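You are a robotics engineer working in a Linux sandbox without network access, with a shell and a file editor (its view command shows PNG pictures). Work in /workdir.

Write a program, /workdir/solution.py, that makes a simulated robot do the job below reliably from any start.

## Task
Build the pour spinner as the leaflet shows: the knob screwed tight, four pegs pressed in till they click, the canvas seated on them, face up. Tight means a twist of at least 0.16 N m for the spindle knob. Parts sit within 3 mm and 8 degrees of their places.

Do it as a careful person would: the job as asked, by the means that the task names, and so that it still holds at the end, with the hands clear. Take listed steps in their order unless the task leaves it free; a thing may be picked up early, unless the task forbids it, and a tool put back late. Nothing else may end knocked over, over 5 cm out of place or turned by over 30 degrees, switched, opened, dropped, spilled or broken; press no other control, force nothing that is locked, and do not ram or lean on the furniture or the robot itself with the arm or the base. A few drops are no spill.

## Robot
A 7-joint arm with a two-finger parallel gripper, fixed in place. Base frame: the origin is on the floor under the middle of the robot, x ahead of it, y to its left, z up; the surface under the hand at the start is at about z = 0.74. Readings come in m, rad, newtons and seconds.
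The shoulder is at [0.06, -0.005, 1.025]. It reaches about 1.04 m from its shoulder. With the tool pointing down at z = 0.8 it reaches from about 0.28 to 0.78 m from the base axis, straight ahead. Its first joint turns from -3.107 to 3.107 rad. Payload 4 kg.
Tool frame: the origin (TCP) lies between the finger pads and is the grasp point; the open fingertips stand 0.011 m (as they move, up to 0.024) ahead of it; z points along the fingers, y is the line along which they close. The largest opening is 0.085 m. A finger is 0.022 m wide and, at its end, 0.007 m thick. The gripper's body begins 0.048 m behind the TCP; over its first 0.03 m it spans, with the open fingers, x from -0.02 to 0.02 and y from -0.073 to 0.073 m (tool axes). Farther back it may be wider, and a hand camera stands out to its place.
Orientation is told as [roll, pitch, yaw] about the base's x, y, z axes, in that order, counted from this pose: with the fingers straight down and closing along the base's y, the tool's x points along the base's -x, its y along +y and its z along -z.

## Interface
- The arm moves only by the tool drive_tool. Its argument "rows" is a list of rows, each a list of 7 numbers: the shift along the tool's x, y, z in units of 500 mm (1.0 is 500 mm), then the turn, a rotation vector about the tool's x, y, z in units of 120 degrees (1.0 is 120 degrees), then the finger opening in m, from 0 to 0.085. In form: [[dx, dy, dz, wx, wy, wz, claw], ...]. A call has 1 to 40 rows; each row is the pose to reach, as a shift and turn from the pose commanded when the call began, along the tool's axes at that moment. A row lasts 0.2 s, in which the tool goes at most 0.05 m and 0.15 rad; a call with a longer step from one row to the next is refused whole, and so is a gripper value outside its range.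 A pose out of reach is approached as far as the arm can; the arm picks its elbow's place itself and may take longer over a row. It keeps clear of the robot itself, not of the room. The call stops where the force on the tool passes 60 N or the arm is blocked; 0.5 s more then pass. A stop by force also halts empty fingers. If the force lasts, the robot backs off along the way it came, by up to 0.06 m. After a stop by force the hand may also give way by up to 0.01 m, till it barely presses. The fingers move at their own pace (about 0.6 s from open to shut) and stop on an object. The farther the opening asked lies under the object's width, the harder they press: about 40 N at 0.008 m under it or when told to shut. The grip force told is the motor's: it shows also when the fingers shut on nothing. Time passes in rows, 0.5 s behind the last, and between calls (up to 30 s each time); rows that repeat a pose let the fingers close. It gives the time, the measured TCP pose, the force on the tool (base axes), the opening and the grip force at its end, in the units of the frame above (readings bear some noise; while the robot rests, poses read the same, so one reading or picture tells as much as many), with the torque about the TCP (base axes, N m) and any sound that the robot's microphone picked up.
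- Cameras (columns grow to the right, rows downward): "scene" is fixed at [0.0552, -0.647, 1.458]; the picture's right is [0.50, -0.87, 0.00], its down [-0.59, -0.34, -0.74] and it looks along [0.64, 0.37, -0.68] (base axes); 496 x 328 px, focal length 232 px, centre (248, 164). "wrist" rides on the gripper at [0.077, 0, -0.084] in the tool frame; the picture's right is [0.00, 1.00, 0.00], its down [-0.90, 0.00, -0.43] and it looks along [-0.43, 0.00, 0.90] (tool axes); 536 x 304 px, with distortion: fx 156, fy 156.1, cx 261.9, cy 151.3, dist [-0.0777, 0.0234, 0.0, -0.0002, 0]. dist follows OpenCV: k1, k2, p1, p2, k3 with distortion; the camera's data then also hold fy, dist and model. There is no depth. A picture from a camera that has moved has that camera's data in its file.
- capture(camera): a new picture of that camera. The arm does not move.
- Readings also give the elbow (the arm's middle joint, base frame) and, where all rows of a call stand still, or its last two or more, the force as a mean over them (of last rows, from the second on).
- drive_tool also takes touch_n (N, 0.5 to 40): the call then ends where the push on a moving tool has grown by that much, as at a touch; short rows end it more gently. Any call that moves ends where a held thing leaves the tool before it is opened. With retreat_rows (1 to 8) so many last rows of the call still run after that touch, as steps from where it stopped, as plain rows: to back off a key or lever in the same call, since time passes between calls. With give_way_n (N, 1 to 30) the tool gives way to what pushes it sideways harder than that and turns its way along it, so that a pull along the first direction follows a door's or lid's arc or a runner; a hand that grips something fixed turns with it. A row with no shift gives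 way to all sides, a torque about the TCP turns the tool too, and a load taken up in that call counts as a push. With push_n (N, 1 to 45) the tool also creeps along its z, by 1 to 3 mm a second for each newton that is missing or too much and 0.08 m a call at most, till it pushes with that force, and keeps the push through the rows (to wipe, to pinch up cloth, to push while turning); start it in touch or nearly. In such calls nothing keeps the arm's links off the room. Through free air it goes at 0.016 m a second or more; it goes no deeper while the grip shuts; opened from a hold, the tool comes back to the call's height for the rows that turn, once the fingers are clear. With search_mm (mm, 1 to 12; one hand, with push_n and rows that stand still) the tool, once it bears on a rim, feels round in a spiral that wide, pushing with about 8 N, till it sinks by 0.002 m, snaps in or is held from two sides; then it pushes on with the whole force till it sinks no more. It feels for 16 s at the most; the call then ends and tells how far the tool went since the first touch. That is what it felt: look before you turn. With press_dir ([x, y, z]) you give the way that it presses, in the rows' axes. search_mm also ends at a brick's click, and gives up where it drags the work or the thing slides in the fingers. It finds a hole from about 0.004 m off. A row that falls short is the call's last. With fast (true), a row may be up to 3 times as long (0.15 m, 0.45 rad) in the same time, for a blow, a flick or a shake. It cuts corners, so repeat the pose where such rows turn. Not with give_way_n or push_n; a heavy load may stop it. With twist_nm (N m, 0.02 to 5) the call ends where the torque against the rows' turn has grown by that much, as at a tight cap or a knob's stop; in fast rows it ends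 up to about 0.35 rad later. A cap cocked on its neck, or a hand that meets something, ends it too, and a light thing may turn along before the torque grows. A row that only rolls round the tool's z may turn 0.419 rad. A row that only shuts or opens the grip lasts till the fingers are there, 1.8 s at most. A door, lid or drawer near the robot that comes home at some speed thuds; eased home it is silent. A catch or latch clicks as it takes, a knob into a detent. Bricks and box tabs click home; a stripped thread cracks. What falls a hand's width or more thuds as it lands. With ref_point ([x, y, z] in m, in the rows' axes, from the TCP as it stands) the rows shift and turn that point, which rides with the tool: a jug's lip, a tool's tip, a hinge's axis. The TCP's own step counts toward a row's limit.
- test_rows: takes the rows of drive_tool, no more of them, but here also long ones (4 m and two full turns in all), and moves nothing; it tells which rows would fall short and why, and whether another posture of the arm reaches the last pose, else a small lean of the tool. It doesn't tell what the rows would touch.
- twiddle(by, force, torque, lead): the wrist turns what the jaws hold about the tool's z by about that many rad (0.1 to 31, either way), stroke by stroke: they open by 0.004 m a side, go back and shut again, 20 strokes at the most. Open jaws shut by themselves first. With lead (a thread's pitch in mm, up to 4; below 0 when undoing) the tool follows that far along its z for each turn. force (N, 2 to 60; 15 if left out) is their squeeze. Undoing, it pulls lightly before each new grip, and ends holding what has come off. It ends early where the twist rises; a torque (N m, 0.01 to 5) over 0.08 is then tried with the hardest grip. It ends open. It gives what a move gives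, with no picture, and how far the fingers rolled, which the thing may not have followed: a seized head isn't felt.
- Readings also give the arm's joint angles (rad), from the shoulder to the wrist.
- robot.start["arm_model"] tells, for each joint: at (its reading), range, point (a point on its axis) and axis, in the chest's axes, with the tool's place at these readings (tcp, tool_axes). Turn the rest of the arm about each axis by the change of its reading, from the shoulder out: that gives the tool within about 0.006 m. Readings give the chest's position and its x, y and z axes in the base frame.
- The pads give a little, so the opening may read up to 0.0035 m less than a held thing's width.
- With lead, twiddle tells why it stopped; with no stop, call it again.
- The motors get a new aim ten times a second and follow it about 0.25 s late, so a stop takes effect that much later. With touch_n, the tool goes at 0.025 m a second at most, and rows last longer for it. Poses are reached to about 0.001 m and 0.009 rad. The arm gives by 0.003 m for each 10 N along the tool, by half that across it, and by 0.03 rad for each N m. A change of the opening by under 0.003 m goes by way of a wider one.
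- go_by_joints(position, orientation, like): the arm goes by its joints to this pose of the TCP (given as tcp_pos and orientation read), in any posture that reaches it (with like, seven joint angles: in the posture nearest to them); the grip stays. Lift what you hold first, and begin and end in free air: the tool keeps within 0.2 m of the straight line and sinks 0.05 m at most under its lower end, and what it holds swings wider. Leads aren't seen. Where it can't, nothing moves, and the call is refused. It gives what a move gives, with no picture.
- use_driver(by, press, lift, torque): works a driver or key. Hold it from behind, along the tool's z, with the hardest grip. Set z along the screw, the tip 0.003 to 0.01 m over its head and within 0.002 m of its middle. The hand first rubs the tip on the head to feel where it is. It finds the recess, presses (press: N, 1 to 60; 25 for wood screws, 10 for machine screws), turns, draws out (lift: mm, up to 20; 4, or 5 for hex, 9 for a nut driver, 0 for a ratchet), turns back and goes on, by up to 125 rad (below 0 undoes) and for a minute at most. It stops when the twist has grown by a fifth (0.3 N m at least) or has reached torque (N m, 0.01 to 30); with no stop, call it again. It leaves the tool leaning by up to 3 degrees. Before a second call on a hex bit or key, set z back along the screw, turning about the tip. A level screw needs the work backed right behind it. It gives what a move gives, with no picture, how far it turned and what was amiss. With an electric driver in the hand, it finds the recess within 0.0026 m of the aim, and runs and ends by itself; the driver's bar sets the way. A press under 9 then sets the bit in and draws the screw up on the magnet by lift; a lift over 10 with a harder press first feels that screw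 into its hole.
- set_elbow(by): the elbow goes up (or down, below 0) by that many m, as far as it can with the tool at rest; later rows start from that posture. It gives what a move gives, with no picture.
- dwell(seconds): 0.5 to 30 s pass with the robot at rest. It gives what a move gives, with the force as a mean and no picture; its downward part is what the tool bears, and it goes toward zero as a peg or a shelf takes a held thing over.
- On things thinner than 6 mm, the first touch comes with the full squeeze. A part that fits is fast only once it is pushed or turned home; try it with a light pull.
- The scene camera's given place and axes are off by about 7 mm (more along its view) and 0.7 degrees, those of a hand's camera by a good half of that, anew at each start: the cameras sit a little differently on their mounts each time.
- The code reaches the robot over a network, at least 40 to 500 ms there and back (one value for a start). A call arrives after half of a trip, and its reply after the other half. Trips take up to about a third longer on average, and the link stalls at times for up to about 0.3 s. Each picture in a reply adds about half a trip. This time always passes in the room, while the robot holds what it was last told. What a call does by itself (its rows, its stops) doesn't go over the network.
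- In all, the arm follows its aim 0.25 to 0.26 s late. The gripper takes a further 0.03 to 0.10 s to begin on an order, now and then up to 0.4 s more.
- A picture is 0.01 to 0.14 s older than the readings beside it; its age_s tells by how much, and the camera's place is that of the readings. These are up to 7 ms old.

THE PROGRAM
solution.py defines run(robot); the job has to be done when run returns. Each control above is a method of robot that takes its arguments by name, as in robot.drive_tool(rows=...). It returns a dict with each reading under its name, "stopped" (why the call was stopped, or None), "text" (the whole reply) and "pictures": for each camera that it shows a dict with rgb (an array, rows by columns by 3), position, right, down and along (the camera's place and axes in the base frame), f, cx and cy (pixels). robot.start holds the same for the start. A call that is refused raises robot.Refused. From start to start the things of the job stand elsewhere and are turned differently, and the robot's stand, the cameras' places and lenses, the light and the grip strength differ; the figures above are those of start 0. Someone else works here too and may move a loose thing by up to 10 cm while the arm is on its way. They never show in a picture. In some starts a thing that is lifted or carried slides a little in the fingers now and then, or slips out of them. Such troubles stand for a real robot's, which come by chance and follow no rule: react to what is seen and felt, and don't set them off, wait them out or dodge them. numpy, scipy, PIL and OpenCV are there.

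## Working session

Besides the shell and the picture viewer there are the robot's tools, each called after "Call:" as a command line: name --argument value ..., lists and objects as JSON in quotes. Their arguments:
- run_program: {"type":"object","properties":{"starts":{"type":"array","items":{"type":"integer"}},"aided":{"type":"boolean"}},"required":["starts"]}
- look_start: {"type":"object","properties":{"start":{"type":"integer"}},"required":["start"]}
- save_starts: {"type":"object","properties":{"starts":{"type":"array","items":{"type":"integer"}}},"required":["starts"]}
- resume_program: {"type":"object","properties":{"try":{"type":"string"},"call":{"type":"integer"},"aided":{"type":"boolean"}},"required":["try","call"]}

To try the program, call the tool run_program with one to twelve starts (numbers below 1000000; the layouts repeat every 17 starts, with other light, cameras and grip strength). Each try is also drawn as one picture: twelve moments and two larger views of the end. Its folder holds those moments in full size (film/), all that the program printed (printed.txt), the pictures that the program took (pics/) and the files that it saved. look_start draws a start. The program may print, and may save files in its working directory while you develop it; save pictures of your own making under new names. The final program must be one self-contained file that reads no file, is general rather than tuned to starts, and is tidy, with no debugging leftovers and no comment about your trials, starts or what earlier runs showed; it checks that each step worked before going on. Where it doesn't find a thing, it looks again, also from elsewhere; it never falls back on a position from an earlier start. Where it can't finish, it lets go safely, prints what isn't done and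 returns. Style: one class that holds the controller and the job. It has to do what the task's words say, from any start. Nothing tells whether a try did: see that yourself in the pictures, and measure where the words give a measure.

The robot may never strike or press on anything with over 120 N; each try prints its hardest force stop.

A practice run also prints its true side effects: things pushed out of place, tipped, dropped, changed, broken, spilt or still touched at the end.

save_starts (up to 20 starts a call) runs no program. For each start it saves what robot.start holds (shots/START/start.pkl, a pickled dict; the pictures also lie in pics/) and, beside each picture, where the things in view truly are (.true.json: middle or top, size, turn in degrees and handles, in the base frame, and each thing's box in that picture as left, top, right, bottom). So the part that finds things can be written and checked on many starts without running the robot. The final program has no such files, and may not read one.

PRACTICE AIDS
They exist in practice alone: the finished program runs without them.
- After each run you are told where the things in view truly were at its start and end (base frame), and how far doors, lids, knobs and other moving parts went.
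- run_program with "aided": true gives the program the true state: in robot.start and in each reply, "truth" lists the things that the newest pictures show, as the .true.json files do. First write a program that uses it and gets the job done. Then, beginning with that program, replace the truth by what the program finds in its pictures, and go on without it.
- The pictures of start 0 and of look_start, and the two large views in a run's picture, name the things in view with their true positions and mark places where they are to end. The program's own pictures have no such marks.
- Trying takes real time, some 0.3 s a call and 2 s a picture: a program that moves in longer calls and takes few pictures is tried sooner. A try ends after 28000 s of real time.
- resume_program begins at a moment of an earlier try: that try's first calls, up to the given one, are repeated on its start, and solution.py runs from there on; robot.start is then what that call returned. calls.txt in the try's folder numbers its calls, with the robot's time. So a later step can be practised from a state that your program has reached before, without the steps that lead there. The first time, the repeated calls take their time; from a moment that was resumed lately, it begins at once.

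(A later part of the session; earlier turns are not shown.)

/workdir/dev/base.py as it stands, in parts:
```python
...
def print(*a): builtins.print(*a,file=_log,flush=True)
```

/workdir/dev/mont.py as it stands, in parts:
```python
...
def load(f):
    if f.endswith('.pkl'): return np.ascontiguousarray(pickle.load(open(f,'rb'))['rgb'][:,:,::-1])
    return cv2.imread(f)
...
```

```bash
cd /workdir; for d in runs/04[0-9]_* runs/050_*; do [ -f $d/log.txt ] || continue; awk -v d=$d '/== stack knob/{f=1} f&&/in hand sup/{ih=$0} f&&/spindle sup/{sp=$0} f&&/touch True z/{t=$0; pl=prev} f&&/twist \(/{ n++; if(n==1){ match(sp,/err \[[^]]*\]/); s=substr(sp,RSTART,RLENGTH); match(ih,/err \[[^]]*\]/); i=substr(ih,RSTART,RLENGTH); match(pl,/F \[[^]]*\]/); print d, "sp",s,"ih",i, t, substr(pl,RSTART,RLENGTH), substr($0,1,50)}} {prev=$0}' $d/log.txt; done | cut -c6-220 | tail -90
```

```text
041_start174 sp err [-1.7 -1.   0. ] ih err [-2.3  1.   0.2]   touch True z 0.0904  F [-0.8, -0.1, 0.1]   twist (15.708, '') 
041_start175 sp err [-0.2  0.1  0. ] ih err [-0.9  0.4  0.4]   touch True z 0.0875  F [0.0, 0.1, 0.6]   twist (16.057, '') 
041_start177 sp err [ 0.8 -0.9  0. ] ih err [-0.4  0.1 -0.4]   touch True z 0.0895  F [-0.8, 0.5, 0.0]   twist (15.882, '') 
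041_start179 sp err [-0.2 -0.3  0. ] ih err [-0.6  0.3  0.3]   touch True z 0.0899  F [0.0, 0.6, 0.3]   twist (15.533, '') 
041_start180 sp err [ 0.1 -1.   0. ] ih err [-0.8 -0.7 -0.1]   touch True z 0.0893  F [0.0, -0.4, 0.3]   twist (16.057, '') 
041_start186 sp err [-0.9 -0.7  0. ] ih err [-0.7 -0.6  1.4]   touch True z 0.0875  F [-0.4, -0.1, -0.3]   twist (15.708, '') 
041_start188 sp err [ 0.3 -0.4  0. ] ih err [-0.6  0.3  0.1]   touch True z 0.0908  F [-0.2, 0.6, -0.2]   twist (15.533, '') 
041_start190 sp err [-0.6 -0.9  0. ] ih err [-1.5  0.7  0.7]   touch True z 0.0866  F [0.0, -0.2, -0.4]   twist (15.533, '') 
041_start198 sp err [-0.8 -0.3  0. ] ih err [-1.2 -0.   0.3]   touch True z 0.0871  F [-0.1, -0.2, 0.7]   twist (15.533, '') 
041_start199 sp err [-0.8 -0.5  0. ] ih err [-1.6  1.5  0.1]   touch True z 0.0897  F [-0.3, 0.9, 0.9]   twist (15.359, '') 
041_start201 sp err [ 0.7 -0.4  0. ] ih err [-1.1 -0.1  0.2]   touch True z 0.0894  F [-0.6, 0.1, -0.4]   twist (15.708, '') 
041_start218 sp err [-0.1 -0.3  0. ] ih err [-1.2  0.5  0.6]   touch True z 0.0899  F [-0.4, -0.1, 0.1]   twist (15.708, '') 
042_start220 sp err [ 0.2 -0.2  0. ] ih err [-0.2  0.6  0.1]   touch True z 0.0893  F [-0.7, 0.7, 0.5]   twist (15.708, '') 
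042_start221 sp err [-0.7  1.   0. ] ih err [ 0.8 -0.2  1.2]   touch True z 0.0870  F [1.7, -2.8, -1.9]   twist (15.533, '') 
042_start222 sp err [-0.3 -1.6  0. ] ih err [-1.4  0.7  0.5]   touch True z 0.0906  F [0.2, 0.2, 0.2]   twist (15.533, '') 
042_start224 sp err [-1.6 -0.7  0. ] ih err [-1.7  0.9  0.7]   touch True z 0.0894  F [0.6, 0.5, 0.9]   twist (15.708, '') 
042_start225 sp err [-0.6 -0.5  0. ] ih err [-0.3  0.2  0.6]   touch True z 0.0868  F [-0.7, -0.2, -5.4]   twist (15.708, '') 
042_start226 sp err [ 0.2 -0.3  0. ] ih err [-0.4  0.1 -0.3]   touch True z 0.0870  F [-0.4, 1.1, 0.4]   twist (16.057, '') 
042_start232 sp err [-0.4 -1.4  0. ] ih err [ 0.7 -0.4  0.7]   touch True z 0.0863  F [0.5, -0.2, 1.0]   twist (15.533, '') 
042_start233 sp err [ 0.6 -0.7  0. ] ih err [ 0.3  0.6 -0.2]   touch True z 0.0868  F [-1.4, -1.0, -0.8]   twist (15.184, '') 
042_start235 sp err [-0.4 -0.9  0. ] ih err [-1.1  1.  -0.1]   touch True z 0.0896  F [-0.3, 0.6, 0.1]   twist (15.708, '') 
042_start237 sp err [-0.7 -0.6  0. ] ih err [-1.3 -0.1  0.4]   touch True z 0.0902  F [-0.3, 0.4, 0.8]   twist (15.708, '') 
042_start241 sp err [-0.4 -0.2  0. ] ih err [-0.2  0.1 -4.5]   touch True z 0.0827  F [-0.2, 0.2, 0.2]   twist (15.708, '') 
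042_start250 sp err [0.3 0.  0. ] ih err [ 0.7  0.5 -0.3]   touch True z 0.0872  F [0.0, -0.9, 1.5]   twist (14.835, '') 
047_start260 sp err [ 0.4 -0.8  0. ] ih err [-0.6 -0.6 -3.6]   touch True z 0.0838  F [0.2, 0.2, 0.3]   twist (15.708, '') 
047_start261 sp err [-0.3 -0.1  0. ] ih err [-0.2  0.9  0.2]   touch True z 0.0863  F [0.4, 0.6, 0.0]   twist (15.184, '') 
047_start262 sp err [ 0.2 -1.   0. ] ih err [-0.   0.  -2.9]   touch True z 0.0838  F [0.1, 1.4, 0.0]   twist (15.882, '') 
047_start263 sp err [ 0.  -0.3  0. ] ih err [-0.4 -0.   0.5]   touch True z 0.0893  F [-0.6, -0.1, 0.6]   twist (15.533, '') 
047_start264 sp err [-0.3 -0.7  0. ] ih err [-1.3  0.9 -0.3]   touch True z 0.0891  F [-0.2, 0.6, 1.6]   twist (15.708, '') 
047_start265 sp err [-0.3 -0.8  0. ] ih err [-1.8 -0.2  0.2]   touch True z 0.0872  F [-1.7, -0.4, 1.3]   twist (16.057, '') 
047_start266 sp err [-0.6 -1.7  0. ] ih err [ 0.3 -0.3 -2.6]   touch True z 0.0849  F [-0.4, 0.1, -1.1]   twist (15.533, '') 
047_start267 sp err [ 0.1 -0.4  0. ] ih err [-0.7  0.7 -1. ]   touch True z 0.0869  F [0.4, 0.2, 0.4]   twist (15.359, '') 
047_start268 sp err [ 0.7 -0.6  0. ] ih err [-0.3  0.2 -3.2]   touch True z 0.0837  F [0.1, -0.2, -3.4]   twist (15.882, '') 
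047_start269 sp err [-0.7 -0.7  0. ] ih err [-1.1  1.2  1.1]   touch True z 0.0894  F [-1.2, 0.7, 0.0]   twist (15.708, '') 
047_start270 sp err [-0.3 -1.2  0. ] ih err [-0.4  0.3 -0.1]   touch True z 0.0872  F [-1.4, 2.9, 0.8]   twist (15.533, '') 
047_start271 sp err [ 0.3 -0.3  0. ] ih err [-1.  -0.3  0.2]   touch True z 0.0868  F [0.3, 0.7, -0.8]   twist (15.708, '') 
049_start284 sp err [-1.  -0.8  0. ] ih err [-1.   0.2  0.4]   touch True z 0.0867  F [0.2, 0.0, 0.1]   twist (15.359, '') 
049_start285 sp err [ 0.3 -1.2  0. ] ih err [-1.9  0.9 -0.1]   touch True z 0.0896  F [-0.5, 1.2, -0.2]   twist (15.882, '') 
049_start286 sp err [-0.5 -0.7  0. ] ih err [0.2 0.1 2.3]   touch True z 0.0896  F [-0.1, -0.1, 0.2]   twist (15.708, '') 
049_start287 sp err [ 0.2 -0.7  0. ] ih err [0.1 0.2 0.1]   touch True z 0.0873  F [0.3, 2.6, 0.7]   twist (15.708, '') 
049_start288 sp err [ 0.2 -0.4  0. ] ih err [ 0.  -0.3 -0.5]   touch True z 0.0873  F [-0.6, 1.3, -3.3]   twist (15.708, '') 
049_start289 sp err [-0.1 -1.4  0. ] ih err [-0.6 -0.7  0.9]   touch True z 0.0898  F [0.1, 0.5, 0.1]   twist (15.533, '') 
049_start290 sp err [ 0.2 -0.3  0. ] ih err [ 0.8 -0.4  0.1]   touch True z 0.0865  F [0.0, -0.4, 0.5]   twist (15.533, '') 
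049_start291 sp err [-0.5 -0.   0. ] ih err [-0.4 -0.3  0.9]   touch True z 0.0869  F [-0.4, -1.0, -0.3]   twist (15.708, '') 
049_start292 sp err [-0.8 -0.9  0. ] ih err [-0.5  0.6  0.8]   touch True z 0.0898  F [0.4, 0.4, 0.5]   twist (15.533, '') 
049_start293 sp err [-0.2 -0.9  0. ] ih err [-0.4  0.6 -0.8]   touch True z 0.0889  F [-0.5, 1.1, 0.2]   twist (15.533, '') 
049_start294 sp err [-0.8 -1.3  0. ] ih err [-2.3  0.1  0.2]   touch True z 0.0901  F [-0.8, -0.2, 0.3]   twist (15.708, '') 
049_start295 sp err [ 0.2 -0.7  0. ] ih err [-0.3  0.   0.3]   touch True z 0.0896  F [-1.1, 0.1, 0.2]   twist (15.533, '') 
050_start296 sp err [-0.9 -1.3  0. ] ih err [-1.4 -0.4  0.2]   touch True z 0.0871  F [-0.1, 0.2, 0.0]   twist (15.882, '') 
050_start297 sp err [ 0.1 -0.1  0. ] ih err [ 0.6 -0.3  1.7]   touch True z 0.0875  F [0.3, -0.5, 0.9]   twist (15.708, '') 
050_start298 sp err [ 0.5 -0.6  0. ] ih err [ 0.8 -0.2 -0.1]   touch True z 0.0898  F [0.5, 0.3, 1.0]   twist (15.533, '') 
050_start299 sp err [-0.3 -0.4  0. ] ih err [-0.8  0.3 -0. ]   touch True z 0.0898  F [0.6, -0.8, 0.1]   twist (16.057, '') 
050_start300 sp err [-0.4 -1.3  0. ] ih err [ 0.1 -0.3  0.2]   touch True z 0.0873  F [-1.1, 1.7, -4.0]   twist (2.967, 'the grip shut on nothing') 
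050_start301 sp err [ 0.4 -0.9  0. ] ih err [-0.4 -0.3  1.9]   touch True z 0.0863  F [0.4, -0.8, -3.4]   twist (15.533, '') 
050_start302 sp err [-1.3 -0.3  0. ] ih err [-0.9 -0.2  0.4]   touch True z 0.0867  F [-0.5, 0.5, 0.4]   twist (15.882, '') 
050_start303 sp err [-0.1  0.2  0. ] ih err [ 0.  -0.6  1.5]   touch True z 0.0871  F [0.3, 1.3, -3.2]   twist (15.533, '') 
050_start304 sp err [-0.3 -0.3  0. ] ih err [-0.6  0.5  0.6]   touch True z 0.0896  F [-0.8, 0.4, 0.1]   twist (15.708, '') 
050_start305 sp err [ 0.6 -1.   0. ] ih err [-0.8  0.4 -0.1]   touch True z 0.0907  F [-0.9, -0.3, 0.6]   twist (15.708, '') 
050_start306 sp err [-0.1 -0.3  0. ] ih err [-0.3 -0.5  0.7]   touch True z 0.0874  F [-0.1, 0.6, -1.2]   twist (15.533, '') 
050_start307 sp err [ 0.1 -0.1  0. ] ih err [-0.2  0.9 -0.4]   touch True z 0.0888  F [-0.4, 0.0, -0.5]   twist (15.533, '') 
```

```bash
cd /workdir; grep -n -E "^ *(148|149|150|151)[ :.]" runs/050_start300/calls.txt | cut -c1-500; head -3 runs/050_start300/calls.txt | cut -c1-300; python - <<'E'
import pickle
c=pickle.load(open('runs/050_start300/calls.pkl','rb'))
print(list(c)[:20])
E
for d in runs/04[79]_* runs/050_*; do echo -n "$d "; grep -A3 "touch True z 0.0[89]" $d/log.txt | grep -B3 -A0 "twidd" | head -0;  awk '/== stack knob/{f=1} f&&/touch True z/{printf "%s | ", $4} f&&/search_mm/{match($0,/\} \[[^]]*\]/); printf "feel %s | ", substr($0,RSTART+2,RLENGTH-2)} f&&/touch_n.: 5/{match($0,/\} \[[^]]*\] F \[[^]]*\] \[[^]]*\]/); printf "t %s ", substr($0,RSTART+2,RLENGTH-2)} f&&/twidd/{match($0,/\} \[[^]]*\]/); print "tw", substr($0,RSTART+2,RLENGTH-2); exit}' $d/log.txt; done | cut -c6-230
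```

```text
148:148 212.2 s drive_tool
149:149 213.9 s drive_tool
150:150 235.8 s twiddle
151:151 237.9 s twiddle
1 2.4 s drive_tool
2 2.5 s capture
3 4.9 s drive_tool
['stopped', 'text', 'time_s', 'tcp_pos', 'orientation', 'ft_force', 'moment', 'grip_width', 'gripper_force', 'joint angles', 'elbow', 'chest position', 'chest axes', 'truth', 'pictures', 'arm_model']
047_start260 t [0.6208, -0.0701, 0.8492] F [0.2, 0.2, 0.3] [-0.02, 0.0, -0.02] 0.0838 | tw [0.6209, -0.0705, 0.8465]
047_start261 t [0.6707, -0.3197, 0.8517] F [0.4, 0.6, 0.0] [0.01, 0.07, 0.02] 0.0863 | tw [0.6708, -0.3199, 0.8495]
047_start262 t [0.6218, -0.1703, 0.8485] F [0.1, 1.4, 0.0] [0.04, -0.01, -0.02] 0.0838 | tw [0.6203, -0.1699, 0.8467]
047_start263 t [0.622, -0.3201, 0.854] F [-0.6, -0.1, 0.6] [-0.06, 0.02, 0.01] 0.0893 | feel [0.6216, -0.3202, 0.8514] | tw [0.6206, -0.3194, 0.8488]
047_start264 t [0.6206, -0.2702, 0.8536] F [-0.2, 0.6, 1.6] [0.05, 0.06, -0.02] 0.0891 | feel [0.6205, -0.2702, 0.8513] | tw [0.6213, -0.2699, 0.8476]
047_start265 t [0.6198, -0.0701, 0.8518] F [-1.7, -0.4, 1.3] [0.06, 0.03, 0.01] 0.0872 | tw [0.6208, -0.0702, 0.8491]
047_start266 t [0.6199, -0.3697, 0.8505] F [-0.4, 0.1, -1.1] [0.08, 0.04, 0.04] 0.0849 | tw [0.6207, -0.3701, 0.8482]
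047_start267 t [0.67, -0.3195, 0.8536] F [0.4, 0.2, 0.4] [-0.02, 0.0, -0.03] 0.0869 | tw [0.671, -0.3202, 0.8526]
047_start268 t [0.6214, -0.2201, 0.8486] F [0.1, -0.2, -3.4] [-0.06, -0.1, 0.03] 0.0837 | tw [0.6207, -0.22, 0.8528]
047_start269 t [0.6207, -0.32, 0.8554] F [-1.2, 0.7, 0.0] [0.02, -0.02, -0.03] 0.0894 | feel [0.6198, -0.3195, 0.8528] | tw [0.6214, -0.3205, 0.8488]
047_start270 t [0.6203, -0.27, 0.8516] F [-1.4, 2.9, 0.8] [0.05, -0.04, -0.02] 0.0872 | tw [0.6204, -0.2698, 0.8486]
047_start271 t [0.6703, -0.2202, 0.8524] F [0.3, 0.7, -0.8] [0.06, 0.02, 0.06] 0.0868 | tw [0.671, -0.2201, 0.8506]
049_start284 t [0.6701, -0.3198, 0.8524] F [0.2, 0.0, 0.1] [0.1, 0.0, 0.01] 0.0867 | tw [0.6714, -0.3203, 0.8484]
049_start285 t [0.6214, -0.221, 0.856] F [-0.5, 1.2, -0.2] [-0.02, 0.0, 0.03] 0.0896 | feel [0.6206, -0.2199, 0.8528] | tw [0.6216, -0.2207, 0.8507]
049_start286 t [0.6213, -0.3207, 0.8553] F [-0.1, -0.1, 0.2] [0.04, 0.04, 0.01] 0.0896 | feel [0.6201, -0.3201, 0.8512] | tw [0.6211, -0.3202, 0.8488]
049_start287 t [0.6208, -0.2703, 0.8527] F [0.3, 2.6, 0.7] [-0.01, 0.01, -0.01] 0.0873 | tw [0.6215, -0.2704, 0.85]
049_start288 t [0.6707, -0.2202, 0.853] F [-0.6, 1.3, -3.3] [0.04, -0.04, -0.05] 0.0873 | tw [0.6711, -0.2201, 0.8569]
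049_start289 t [0.6207, -0.3209, 0.8547] F [0.1, 0.5, 0.1] [0.0, 0.01, -0.01] 0.0898 | feel [0.6205, -0.3199, 0.8518] | tw [0.6211, -0.3198, 0.8482]
049_start290 t [0.6209, -0.37, 0.8513] F [0.0, -0.4, 0.5] [-0.03, 0.02, 0.01] 0.0865 | tw [0.6211, -0.3703, 0.8489]
049_start291 t [0.6705, -0.32, 0.8514] F [-0.4, -1.0, -0.3] [0.01, 0.01, 0.02] 0.0869 | tw [0.6717, -0.3205, 0.8479]
049_start292 t [0.6201, -0.3701, 0.8548] F [0.4, 0.4, 0.5] [0.01, 0.03, -0.02] 0.0898 | feel [0.6197, -0.3694, 0.8525] | tw [0.6216, -0.371, 0.8489]
049_start293 t [0.6208, -0.3204, 0.8542] F [-0.5, 1.1, 0.2] [-0.02, -0.01, -0.01] 0.0889 | feel [0.6214, -0.3208, 0.8516] | tw [0.6213, -0.3208, 0.8485]
049_start294 t [0.6208, -0.0702, 0.8556] F [-0.8, -0.2, 0.3] [0.02, 0.02, 0.04] 0.0901 | feel [0.6193, -0.0695, 0.8523] | tw [0.6212, -0.0702, 0.8499]
049_start295 t [0.6706, -0.3205, 0.8546] F [-1.1, 0.1, 0.2] [0.01, 0.01, -0.02] 0.0896 | feel [0.6702, -0.3198, 0.8524] | tw [0.671, -0.3199, 0.8484]
050_start296 t [0.619, -0.1697, 0.8522] F [-0.1, 0.2, 0.0] [0.03, 0.01, 0.0] 0.0871 | tw [0.6204, -0.1699, 0.8509]
050_start297 t [0.6209, -0.3202, 0.8534] F [0.3, -0.5, 0.9] [-0.04, -0.06, -0.02] 0.0875 | tw [0.621, -0.3204, 0.8507]
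050_start298 t [0.6223, -0.271, 0.8555] F [0.5, 0.3, 1.0] [0.0, -0.01, 0.02] 0.0898 | feel [0.622, -0.2707, 0.8529] | tw [0.621, -0.2696, 0.8504]
050_start299 t [0.6212, -0.0691, 0.8553] F [0.6, -0.8, 0.1] [-0.03, 0.03, -0.02] 0.0898 | feel [0.6208, -0.0698, 0.8517] | tw [0.6212, -0.0698, 0.8488]
050_start300 t [0.6212, -0.3703, 0.8523] F [-1.1, 1.7, -4.0] [0.05, -0.13, 0.02] 0.0873 | tw [0.6204, -0.3738, 0.8579]
050_start301 t [0.6719, -0.3205, 0.8523] F [0.4, -0.8, -3.4] [0.02, -0.01, -0.02] 0.0863 | tw [0.6712, -0.3202, 0.8532]
050_start302 t [0.6195, -0.2199, 0.8517] F [-0.5, 0.5, 0.4] [0.0, 0.04, -0.01] 0.0867 | tw [0.6213, -0.2202, 0.8489]
050_start303 t [0.6206, -0.3195, 0.8523] F [0.3, 1.3, -3.2] [-0.04, 0.0, -0.01] 0.0871 | tw [0.6225, -0.3202, 0.8512]
050_start304 t [0.6214, -0.2705, 0.8549] F [-0.8, 0.4, 0.1] [0.04, 0.03, -0.03] 0.0896 | feel [0.6211, -0.27, 0.8518] | tw [0.6208, -0.2705, 0.8485]
050_start305 t [0.6725, -0.2213, 0.8549] F [-0.9, -0.3, 0.6] [0.0, 0.02, -0.01] 0.0907 | feel [0.6709, -0.2204, 0.8516] | tw [0.671, -0.2205, 0.849]
050_start306 t [0.6211, -0.3201, 0.8522] F [-0.1, 0.6, -1.2] [0.01, 0.01, 0.0] 0.0874 | tw [0.621, -0.32, 0.8495]
050_start307 t [0.6208, -0.3705, 0.8545] F [-0.4, 0.0, -0.5] [0.01, -0.02, -0.01] 0.0888 | feel [0.6206, -0.3699, 0.8519] | tw [0.6206, -0.3696, 0.8484]
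```

```bash
cd /workdir; cat dev/dbg.py | head -120; cat dev/mkresume.py
```

```text
# ======== debugging wrapper (development only) ========
import pickle, builtins, time, traceback, functools
np.set_printoptions(precision=4, suppress=True, linewidth=220)
_log = open('log.txt', 'w')
def LOG(*a): builtins.print(*a, file=_log, flush=True)
def print(*a): LOG('PRINT', *a); builtins.print(*a)
_N = {'ball bearing':'bearing','hub disc':'hub','brass collar':'collar','blue spinner arm':'blue arm','orange spinner arm':'orange arm','spindle knob':'knob','canvas peg':'peg','square canvas':'canvas','peg rack':'rack','canvas rest':'rest','spinner base':'tray'}
class Rec:
    def __init__(s, r): s.r = r; s.start = r.start; s.Refused = r.Refused; s.n = 0; s.canvas = False; s.pics = 0; s.truth = r.start.get('truth'); s.f = open('calls.pkl', 'wb'); pickle.dump(r.start, s.f)
    def __getattr__(s, k):
        def f(**kw):
            s.n += 1
            try: rep = getattr(s.r, k)(**kw)
            except s.Refused as e: LOG('REFUSED', k, e); raise
            pickle.dump((k, kw, rep), s.f); s.f.flush()
            if k == 'capture': s.truth = rep.get('truth'); s.pics += 1
            else:
                odd = {a: b for a, b in rep.items() if not a.startswith('stopped') and a not in ('mean force','tcp_pos','orientation','ft_force','moment','grip_width','gripper_force','stops so far','time_s','text','pictures','truth','joint angles','elbow','chest position','chest axes',"joints allow a turn about the tool's z of")}
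                LOG(f'    #{s.n}', k[:5], len(kw.get('rows', ())), {a: b for a, b in kw.items() if a != 'rows'} or '', rep.get('tcp_pos'), 'F', rep.get('ft_force'), rep.get('moment') if 'touch_n' in kw or s.canvas else '', 'w', rep.get('grip_width'), 't', rep.get('time_s'), (rep.get('stopped') or '')[:70], odd or '')
            return rep
        return f
def true_of(b, name, pose):
    kind = 'peg' if name.startswith('peg') else name
    h = SHAPES[kind].points[:, 2].max() if kind != 'tray' else 0.09
    c = carry(pose, h / 2 * UP)
    L = [t for t in b.robot.truth or [] if _N.get(t['name']) == kind]
    if not L: return f'{name} at {c.round(4)} tilt {np.degrees(tilt_of(pose)):.1f}'
    t = min(L, key=lambda t: length(np.array(t['centre']) - c)); e = (c - np.array(t['centre']) - 0.0005 * UP) * 1000
    y = f" yawerr {np.degrees(wrap(bearing_of(pose[:3,0])-np.radians(t['yaw']),np.pi/2)):.1f}" if kind.endswith('arm') or kind == 'canvas' else ''
    return f"{name} true {t['centre']} err {e.round(1)} tilt {np.degrees(tilt_of(pose)):.1f}/{t['tilt']}{y}"
_fit = fit; _last = [None]
def fit(*a, **k): r = _fit(*a, **k); _last[0] = r; return r
def sup(): return f'sup {_last[0].support:.2f}/{_last[0].seen:.0f}'
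def hook(name, after=None, before=None):
    if not hasattr(SpinnerBuilder, name): return
    f = getattr(SpinnerBuilder, name)
    def g(s, *a, **k):
        if before: LOG(before(s, *a))
        t0 = time.process_time(); r = f(s, *a, **k); dt = time.process_time() - t0
        if after: LOG(after(s, r, *a), f'[{dt:.0f}s]' if dt > 3 else '')
        return r
    setattr(SpinnerBuilder, name, g)
def _look(s, r):
    pickle.dump(dict(things={k: v.pose for k, v in s.things.items()}, held=s.held and (s.held.name, s.held.pose), truth=s.robot.truth, grey=s.grey, mount=s.mount, tool=s.tool, width=s.width, call=s.robot.n, done=list(s.done)), open(f'v{s.robot.pics:03d}.pkl', 'wb'))
    return f'  look v{s.robot.pics} #{s.robot.n}' + (' ' + true_of(s, 'canvas', s.tool @ s.held.pose) if s.held and s.held.name == 'canvas' else '')
hook('look', _look)
hook('survey', lambda s, r: 'SURVEY mount ' + str((s.mount[:3, 3] * 1000).round(1)) + '\n' + '\n'.join(f'  {k} {t.pose[:3,3].round(3)} {getattr(t,"score",0):.2f}' for k, t in s.things.items()))
hook('confirm', lambda s, r, n, v: f'  confirm {r} {sup()} ' + true_of(s, n, s.things[n].pose))
hook('check_in_hand', lambda s, r, v: f'  in hand {sup()} {(s.held.pose[:3,3]*1000).round(1)} ' + true_of(s, s.held.name, s.tool @ s.held.pose), lambda s, v: f'  prior         {(s.held.pose[:3,3]*1000).round(1)} ' + true_of(s, s.held.name, s.tool @ s.held.pose))
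hook('find_spindle', lambda s, r, v: f'  spindle {sup()} {r[:2]} ' + true_of(s, 'tray', s.things['tray'].pose))
hook('find_rotor', lambda s, r, v: f'  rotor {r} {sup()} yaw {np.degrees(bearing_of(s.things["blue arm"].pose[:3,0])):.1f} ' + true_of(s, 'blue arm', s.things['blue arm'].pose))
hook('height_on_spindle', lambda s, r, n, v: f'  height {r and round(r*1000,1)} ' + true_of(s, n, s.things[n].pose))
hook('choose_grip', lambda s, r, n, *a: f'  grip {n} NONE' if r[0] is None else f'  grip {n} direct {r[1]} cost {r[0].cost:.2f} lean {np.degrees(tilt_of(-r[0].tool)):.0f} open {r[0].opening:.3f} posture {np.round(posture(s.shoulder,r[0].tool),2)}')
hook('spot', lambda s, r, n, *a: f'  spot {n} {[(t.pose[:3,3].round(3),round(t.score,2),round(tilt_of(t.pose),1)) for t in r]}')
hook('spot_fallen', lambda s, r, n, *a: f'  fallen {n} ' + (f'S {r[0].score:.2f} floor {r[0].floor-TABLE:.3f} ' + true_of(s, n, r[0].pose) if r else 'NONE'))
hook('let_go', lambda s, r, p: f'  let go tilt {np.degrees(tilt_of(p)):.0f}')
hook('touch', lambda s, r, *a: f'  touch {r}' + (f' z {(s.tool@s.held.pose)[2,3]-TABLE:.4f}' if s.held else ''))
hook('measure_canvas', lambda s, r: f'  seated {r[1]} off {((s.things["canvas"].pose-s.things["tray"].pose)[:3,3]*1000-105*UP).round(1)} ' + true_of(s, 'canvas', s.things['canvas'].pose))
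hook('feel_in', lambda s, r, *a: f'  feel {r} clicks {s.clicks}' + (f' z {s.held_pose()[2,3]-TABLE:.4f}' if s.held else ''))
hook('twist_knob', lambda s, r, *a: f'  twist {r}')
hook('grasp', lambda s, r, *a: f'  grasp {r} w {s.width}')
for _n in ('make_room', 'turn_rotor', 'drag', 'nudge_canvas', 'inspect_rotor', 'stack', 'press_peg', 'search', 'put_down', 'by_joints', 'lay_canvas'): hook(_n, None, lambda s, *a, n=_n: f'== {n} {a[0] if a and isinstance(a[0],str) else ""} #{s.robot.n}')
_lc = SpinnerBuilder.lay_canvas
def lay_canvas(s, n): s.robot.canvas = True; return _lc(s, n)
SpinnerBuilder.lay_canvas = lay_canvas
def run(robot):
    b = SpinnerBuilder(Rec(robot))
    try: b.build()
    except Exception: LOG(traceback.format_exc()); raise
    LOG('END', b.done, 'cpu', time.process_time())
import sys,pickle,base64
run,v=sys.argv[1],int(sys.argv[2])
st=pickle.load(open(f'/workdir/runs/{run}/v{v:03d}.pkl','rb')); st.pop('truth')
sys.stderr.write(f"call {st['call']}\n")
print(f'''
import base64
_ST = pickle.loads(base64.b64decode({base64.b64encode(pickle.dumps(st))!r}))
def restored(robot):
    robot.start.setdefault('arm_model', dict(point=[[0.06, -0.005, 0], [0.06, -0.005, 0]]))
    b = SpinnerBuilder(Rec(robot)); b.done = list(_ST['done']); b.grey = _ST['grey']; b.mount = _ST['mount']; b.claw = min(b.width, OPEN); b.handled = set(b.done)
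    for k, p in _ST['things'].items():
        kind = k.split()[0] if k.startswith(('peg', 'bottle')) else k
        t = Record(body=slab(0.33, 0.44, 0.15) if k == 'leaflet' else SHAPES[kind], pose=p, floor=TABLE + 0.04 * (k == 'canvas'))
        if kind in LOOKS: t.look = LOOKS['lying peg' if kind == 'peg' and tilt_of(p) > 1 else kind]
        b.things[k] = t
    if _ST['held']:
        n, p = _ST['held']; kind = n.split()[0] if n.startswith('peg') else n
        b.held = Record(name=n, thing=Record(body=SHAPES[kind], look=LOOKS[kind], pose=None, floor=TABLE), pose=p, width=b.width); b.claw = 0.0; b.handled.add(n)
    b.survey = lambda: None
    return b
def run(robot):
    b = restored(robot)
    try: b.build()
    except Exception: LOG(traceback.format_exc()); raise
''')
```

```bash
cd /workdir; cat > dev/calls.py <<'E'
import pickle
def calls(run):
    f=open(f'/workdir/runs/{run}/calls.pkl','rb'); out=[]
    while True:
        try: out.append(pickle.load(f))
        except EOFError: return out
E
python - <<'E'
import sys; sys.path.insert(0,'dev')
from calls import calls
for run, ks in (('050_start300',(148,149,150,151)),('050_start306',(284,285,288,289,290,291,292))):
    c=calls(run)
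    for k in ks:
        e=c[k]
        print(k, e[0], e[2]['text'][:900].replace('\n',' | ')); print()
for run in ('047_start268','049_start288','050_start301','050_start303','050_start304'):
    c=calls(run)
    for k,e in enumerate(c):
        if k and e[0]=='twiddle':
            r=e[2]; p=c[k-1][2]
            print(run,k,p['tcp_pos'],p['orientation'],'->',r['tcp_pos'],r['orientation'],r['fingers rolled'],r['strokes'],r['stopped'], round(r['time_s']-p['time_s'],1))
E
```

```text
148 drive_tool time_s: 212.2 | tcp_pos: [0.621, -0.3713, 0.8594] | orientation: [0.009, -0.007, 2.621] | ft_force: [0.8, -0.5, -1.1] | moment: [0.0, -0.04, -0.01] | grip_width: 0.0324 | gripper_force: 28.6 | joint angles: [-0.653, 1.073, -0.237, 0.705, 0.222, 1.388, -0.024] | elbow: [0.35, -0.2287, 1.2286] | joints allow a turn about the tool's z of: [3.316, -3.316] | chest position: [-0.0001, -0.0001, 1.0248] | chest axes: [[1.0, 0.0, 0.0], [0.0, 1.0, 0.0], [0.0, 0.0, 1.0]]

149 drive_tool time_s: 213.9 | tcp_pos: [0.6212, -0.3703, 0.8523] | orientation: [0.005, -0.007, 2.621] | ft_force: [-1.1, 1.7, -4.0] | moment: [0.05, -0.13, 0.02] | grip_width: 0.0324 | gripper_force: 28.9 | joint angles: [-0.654, 1.077, -0.237, 0.721, 0.218, 1.368, -0.026] | elbow: [0.3485, -0.2289, 1.2256] | joints allow a turn about the tool's z of: [3.316, -3.316] | chest position: [0.0, -0.0001, 1.0248] | chest axes: [[1.0, 0.0, -0.0001], [0.0, 1.0, 0.0], [0.0001, 0.0, 1.0]] | stopped in row 6: the force on the tool changed by as much as was asked; the commanded pose now lies on the row's line, as far along as the tool got

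150 twiddle time_s: 235.8 | tcp_pos: [0.6204, -0.3738, 0.8579] | orientation: [0.01, -0.012, 2.789] | ft_force: [0.4, -0.4, -0.7] | mean force: [-0.14, 0.15, -0.01] | moment: [0.0, 0.0, 0.08] | grip_width: 0.0 | gripper_force: 22.6 | joint angles: [-0.637, 1.075, -0.182, 0.695, 0.176, 1.391, 0.164] | elbow: [0.3532, -0.224, 1.2256] | chest position: [-0.0001, -0.0001, 1.0248] | chest axes: [[1.0, 0.0, 0.0], [0.0, 1.0, 0.0], [0.0, 0.0, 1.0]] | fingers rolled: 2.967 | strokes: 2 | stopped: the grip shut on nothing

151 twiddle time_s: 237.9 | tcp_pos: [0.6204, -0.3738, 0.8579] | orientation: [0.01, -0.012, 2.789] | ft_force: [-0.4, 0.4, 0.3] | mean force: [0.06, 0.08, -0.15] | moment: [0.0, 0.02, 0.02] | grip_width: 0.0 | gripper_force: 22.3 | joint angles: [-0.637, 1.075, -0.182, 0.695, 0.176, 1.391, 0.164] | elbow: [0.3532, -0.224, 1.2256] | chest position: [-0.0001, -0.0001, 1.0248] | chest axes: [[1.0, 0.0, 0.0], [0.0, 1.0, 0.0], [0.0, 0.0, 1.0]] | fingers rolled: 0.0 | strokes: 0 | stopped: the jaws are shut, and hold nothing

284 drive_tool time_s: 677.8 | tcp_pos: [0.4577, -0.3133, 0.8537] | orientation: [-1.564, 0.007, 1.461] | ft_force: [0.3, -0.5, 0.1] | moment: [-0.02, -0.01, 0.04] | grip_width: 0.0514 | gripper_force: 0.1 | joint angles: [-1.581, 1.337, -0.379, 2.215, 1.239, -1.307, -1.093] | elbow: [0.0486, -0.4108, 1.1251] | joints allow a turn about the tool's z of: [4.363, -4.363] | chest position: [0.0001, -0.0001, 1.025] | chest axes: [[1.0, 0.0, 0.0], [0.0, 1.0, 0.0], [0.0, 0.0, 1.0]]

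285 drive_tool time_s: 679.6 | tcp_pos: [0.46, -0.3131, 0.9616] | orientation: [-1.53, -0.122, 1.459] | ft_force: [0.1, -0.5, 0.6] | moment: [-0.03, 0.02, 0.02] | grip_width: 0.0851 | gripper_force: 0.0 | joint angles: [-1.621, 0.991, -0.492, 2.339, 1.145, -1.201, -1.419] | elbow: [0.0371, -0.3524, 1.2613] | joints allow a turn about the tool's z of: [4.189, -4.887] | chest position: [0.0001, -0.0001, 1.025] | chest axes: [[1.0, 0.0, 0.0], [0.0, 1.0, 0.0], [0.0, 0.0, 1.0]]

288 drive_tool time_s: 684.3 | tcp_pos: [0.5025, -0.31, 0.9612] | orientation: [0.155, -1.054, -0.291] | ft_force: [-0.5, -0.3, 0.0] | moment: [0.01, 0.01, -0.02] | grip_width: 0.0851 | gripper_force: 0.1 | joint angles: [-1.731, 0.784, -1.056, 2.196, 0.588, -0.283, -2.871] | elbow: [0.0026, -0.2889, 1.3269] | joints allow a turn about the tool's z of: [2.443, -6.283] | chest position: [0.0001, -0.0001, 1.025] | chest axes: [[1.0, 0.0, 0.0], [0.0, 1.0, 0.0], [0.0, 0.0, 1.0]]

289 drive_tool time_s: 685.9 | tcp_pos: [0.5158, -0.3096, 0.9615] | orientation: [0.619, -0.695, -0.948] | ft_force: [0.1, 0.9, 0.0] | moment: [0.03, -0.01, 0.01] | grip_width: 0.0851 | gripper_force: 0.1 | joint angles: [-1.649, 0.698, -1.075, 2.07, 0.098, -0.016, -3.035] | elbow: [0.0289, -0.2656, 1.3513] | joints allow a turn about the tool's z of: [1.571, -6.283] | chest position: [0.0001, -0.0001, 1.025] | chest axes: [[1.0, 0.0, 0.0], [0.0, 1.0, 0.0], [0.0, 0.0, 1.0]]

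290 drive_tool time_s: 688.1 | tcp_pos: [0.5296, -0.3097, 0.9603] | orientation: [0.688, -0.302, -1.327] | ft_force: [0.3, 0.9, 0.0] | moment: [0.01, 0.01, 0.01] | grip_width: 0.0851 | gripper_force: 0.0 | joint angles: [-1.347, 0.518, -0.717, 1.93, -0.525, 0.237, -3.081] | elbow: [0.1016, -0.1968, 1.3917] | joints allow a turn about the tool's z of: [0.524, -6.283] | chest position: [0.0001, -0.0001, 1.025] | chest axes: [[1.0, 0.0, 0.0], [0.0, 1.0, 0.0], [0.0, 0.0, 1.0]]

291 drive_tool time_s: 691.1 | tcp_pos: [0.5428, -0.3078, 0.9614] | orientation: [0.597, 0.005, -1.698] | ft_force: [-0.1, -0.1, -0.3] | moment: [0.0, 0.02, -0.02] | grip_width: 0.0851 | gripper_force: 0.0 | joint angles: [0.087, 0.848, 1.47, 1.831, -1.494, 1.326, -3.07] | elbow: [0.3787, 0.0175, 1.2983] | joints allow a turn about the tool's z of: [0.0, -6.109] | chest position: [0.0001, -0.0001, 1.025] | chest axes: [[1.0, 0.0, 0.0], [0.0, 1.0, 0.0], [0.0, 0.0, 1.0]]

292 drive_tool time_s: 692.2 | tcp_pos: [0.5418, -0.3082, 0.9645] | orientation: [0.597, 0.005, -1.691] | ft_force: [-0.1, 0.1, -0.3] | moment: [0.01, 0.04, 0.04] | grip_width: 0.0851 | gripper_force: 0.0 | joint angles: [0.091, 0.897, 1.538, 1.826, -1.524, 1.408, -3.067] | elbow: [0.3943, 0.0192, 1.2808] | out of reach, approached as far as the arm can: row 1 (row 1: joint 7 at its end (1 is at the shoulder); short by 0.017 m and 0.0 rad) | joints allow a turn about the tool's z of: [0.0, -6.109] | chest position: [0.0001, -0.0001, 1.025] | chest axes: [[1.0, 0.0, 0.0], [0.0, 1.0, 0.0], [0.0, 0.0, 1.0]]

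047_start268 140 [0.6214, -0.2201, 0.8486] [0.002, 0.0, 2.877] -> [0.6207, -0.22, 0.8528] [0.0, 0.004, -0.443] 15.882 6 None 63.5
047_start268 141 [0.6207, -0.22, 0.8528] [0.0, 0.004, -0.443] -> [0.6217, -0.2202, 0.8516] [-0.005, -0.007, -0.447] 12.566 5 None 59.4
047_start268 142 [0.6217, -0.2202, 0.8516] [-0.005, -0.007, -0.447] -> [0.6218, -0.2198, 0.8504] [0.005, 0.007, 0.66] 11.903 6 the twist at the wrist rose to the torque asked for 67.2
049_start288 135 [0.6707, -0.2202, 0.853] [-0.009, -0.007, 2.887] -> [0.6711, -0.2201, 0.8569] [-0.012, 0.009, -0.253] 15.708 6 None 63.7
049_start288 136 [0.6711, -0.2201, 0.8569] [-0.012, 0.009, -0.253] -> [0.6712, -0.2201, 0.855] [-0.005, 0.011, -0.26] 12.566 5 None 60.8
049_start288 137 [0.6712, -0.2201, 0.855] [-0.005, 0.011, -0.26] -> [0.6716, -0.2189, 0.8534] [0.004, 0.008, 0.869] 11.886 6 the twist at the wrist rose to the torque asked for 70.1
050_start301 143 [0.6719, -0.3205, 0.8523] [0.004, -0.006, 2.613] -> [0.6712, -0.3202, 0.8532] [0.012, 0.003, -0.358] 15.533 6 None 63.5
050_start301 144 [0.6712, -0.3202, 0.8532] [0.012, 0.003, -0.358] -> [0.6706, -0.3194, 0.8516] [-0.003, -0.005, -0.187] 12.392 5 None 59.6
050_start301 145 [0.6706, -0.3194, 0.8516] [-0.003, -0.005, -0.187] -> [0.6709, -0.3204, 0.849] [0.007, 0.003, -0.18] 12.566 5 None 60.1
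050_start301 146 [0.6709, -0.3204, 0.849] [0.007, 0.003, -0.18] -> [0.6711, -0.3203, 0.8487] [0.002, 0.0, 2.752] 0.035 2 the twist at the wrist rose to the torque asked for 21.0
050_start303 145 [0.6206, -0.3195, 0.8523] [0.007, -0.003, 2.625] -> [0.6225, -0.3202, 0.8512] [-0.002, 0.002, -0.347] 15.533 6 None 63.2
050_start303 146 [0.6225, -0.3202, 0.8512] [-0.002, 0.002, -0.347] -> [0.6213, -0.3201, 0.8495] [0.002, -0.007, -0.346] 12.566 5 None 59.4
050_start303 147 [0.6213, -0.3201, 0.8495] [0.002, -0.007, -0.346] -> [0.621, -0.32, 0.848] [-0.014, 0.007, 0.67] 12.06 6 the twist at the wrist rose to the torque asked for 67.4
050_start304 130 [0.6211, -0.27, 0.8518] [0.003, -0.007, 2.622] -> [0.6208, -0.2705, 0.8485] [0.016, 0.009, -0.52] 15.708 6 None 63.4
050_start304 131 [0.6208, -0.2705, 0.8485] [0.016, 0.009, -0.52] -> [0.6212, -0.27, 0.8464] [0.012, 0.01, -0.527] 12.566 5 None 61.6
050_start304 132 [0.6212, -0.27, 0.8464] [0.012, 0.01, -0.527] -> [0.6209, -0.2707, 0.845] [0.016, -0.005, 0.665] 8.744 5 the twist at the wrist rose to the torque asked for 54.9
```

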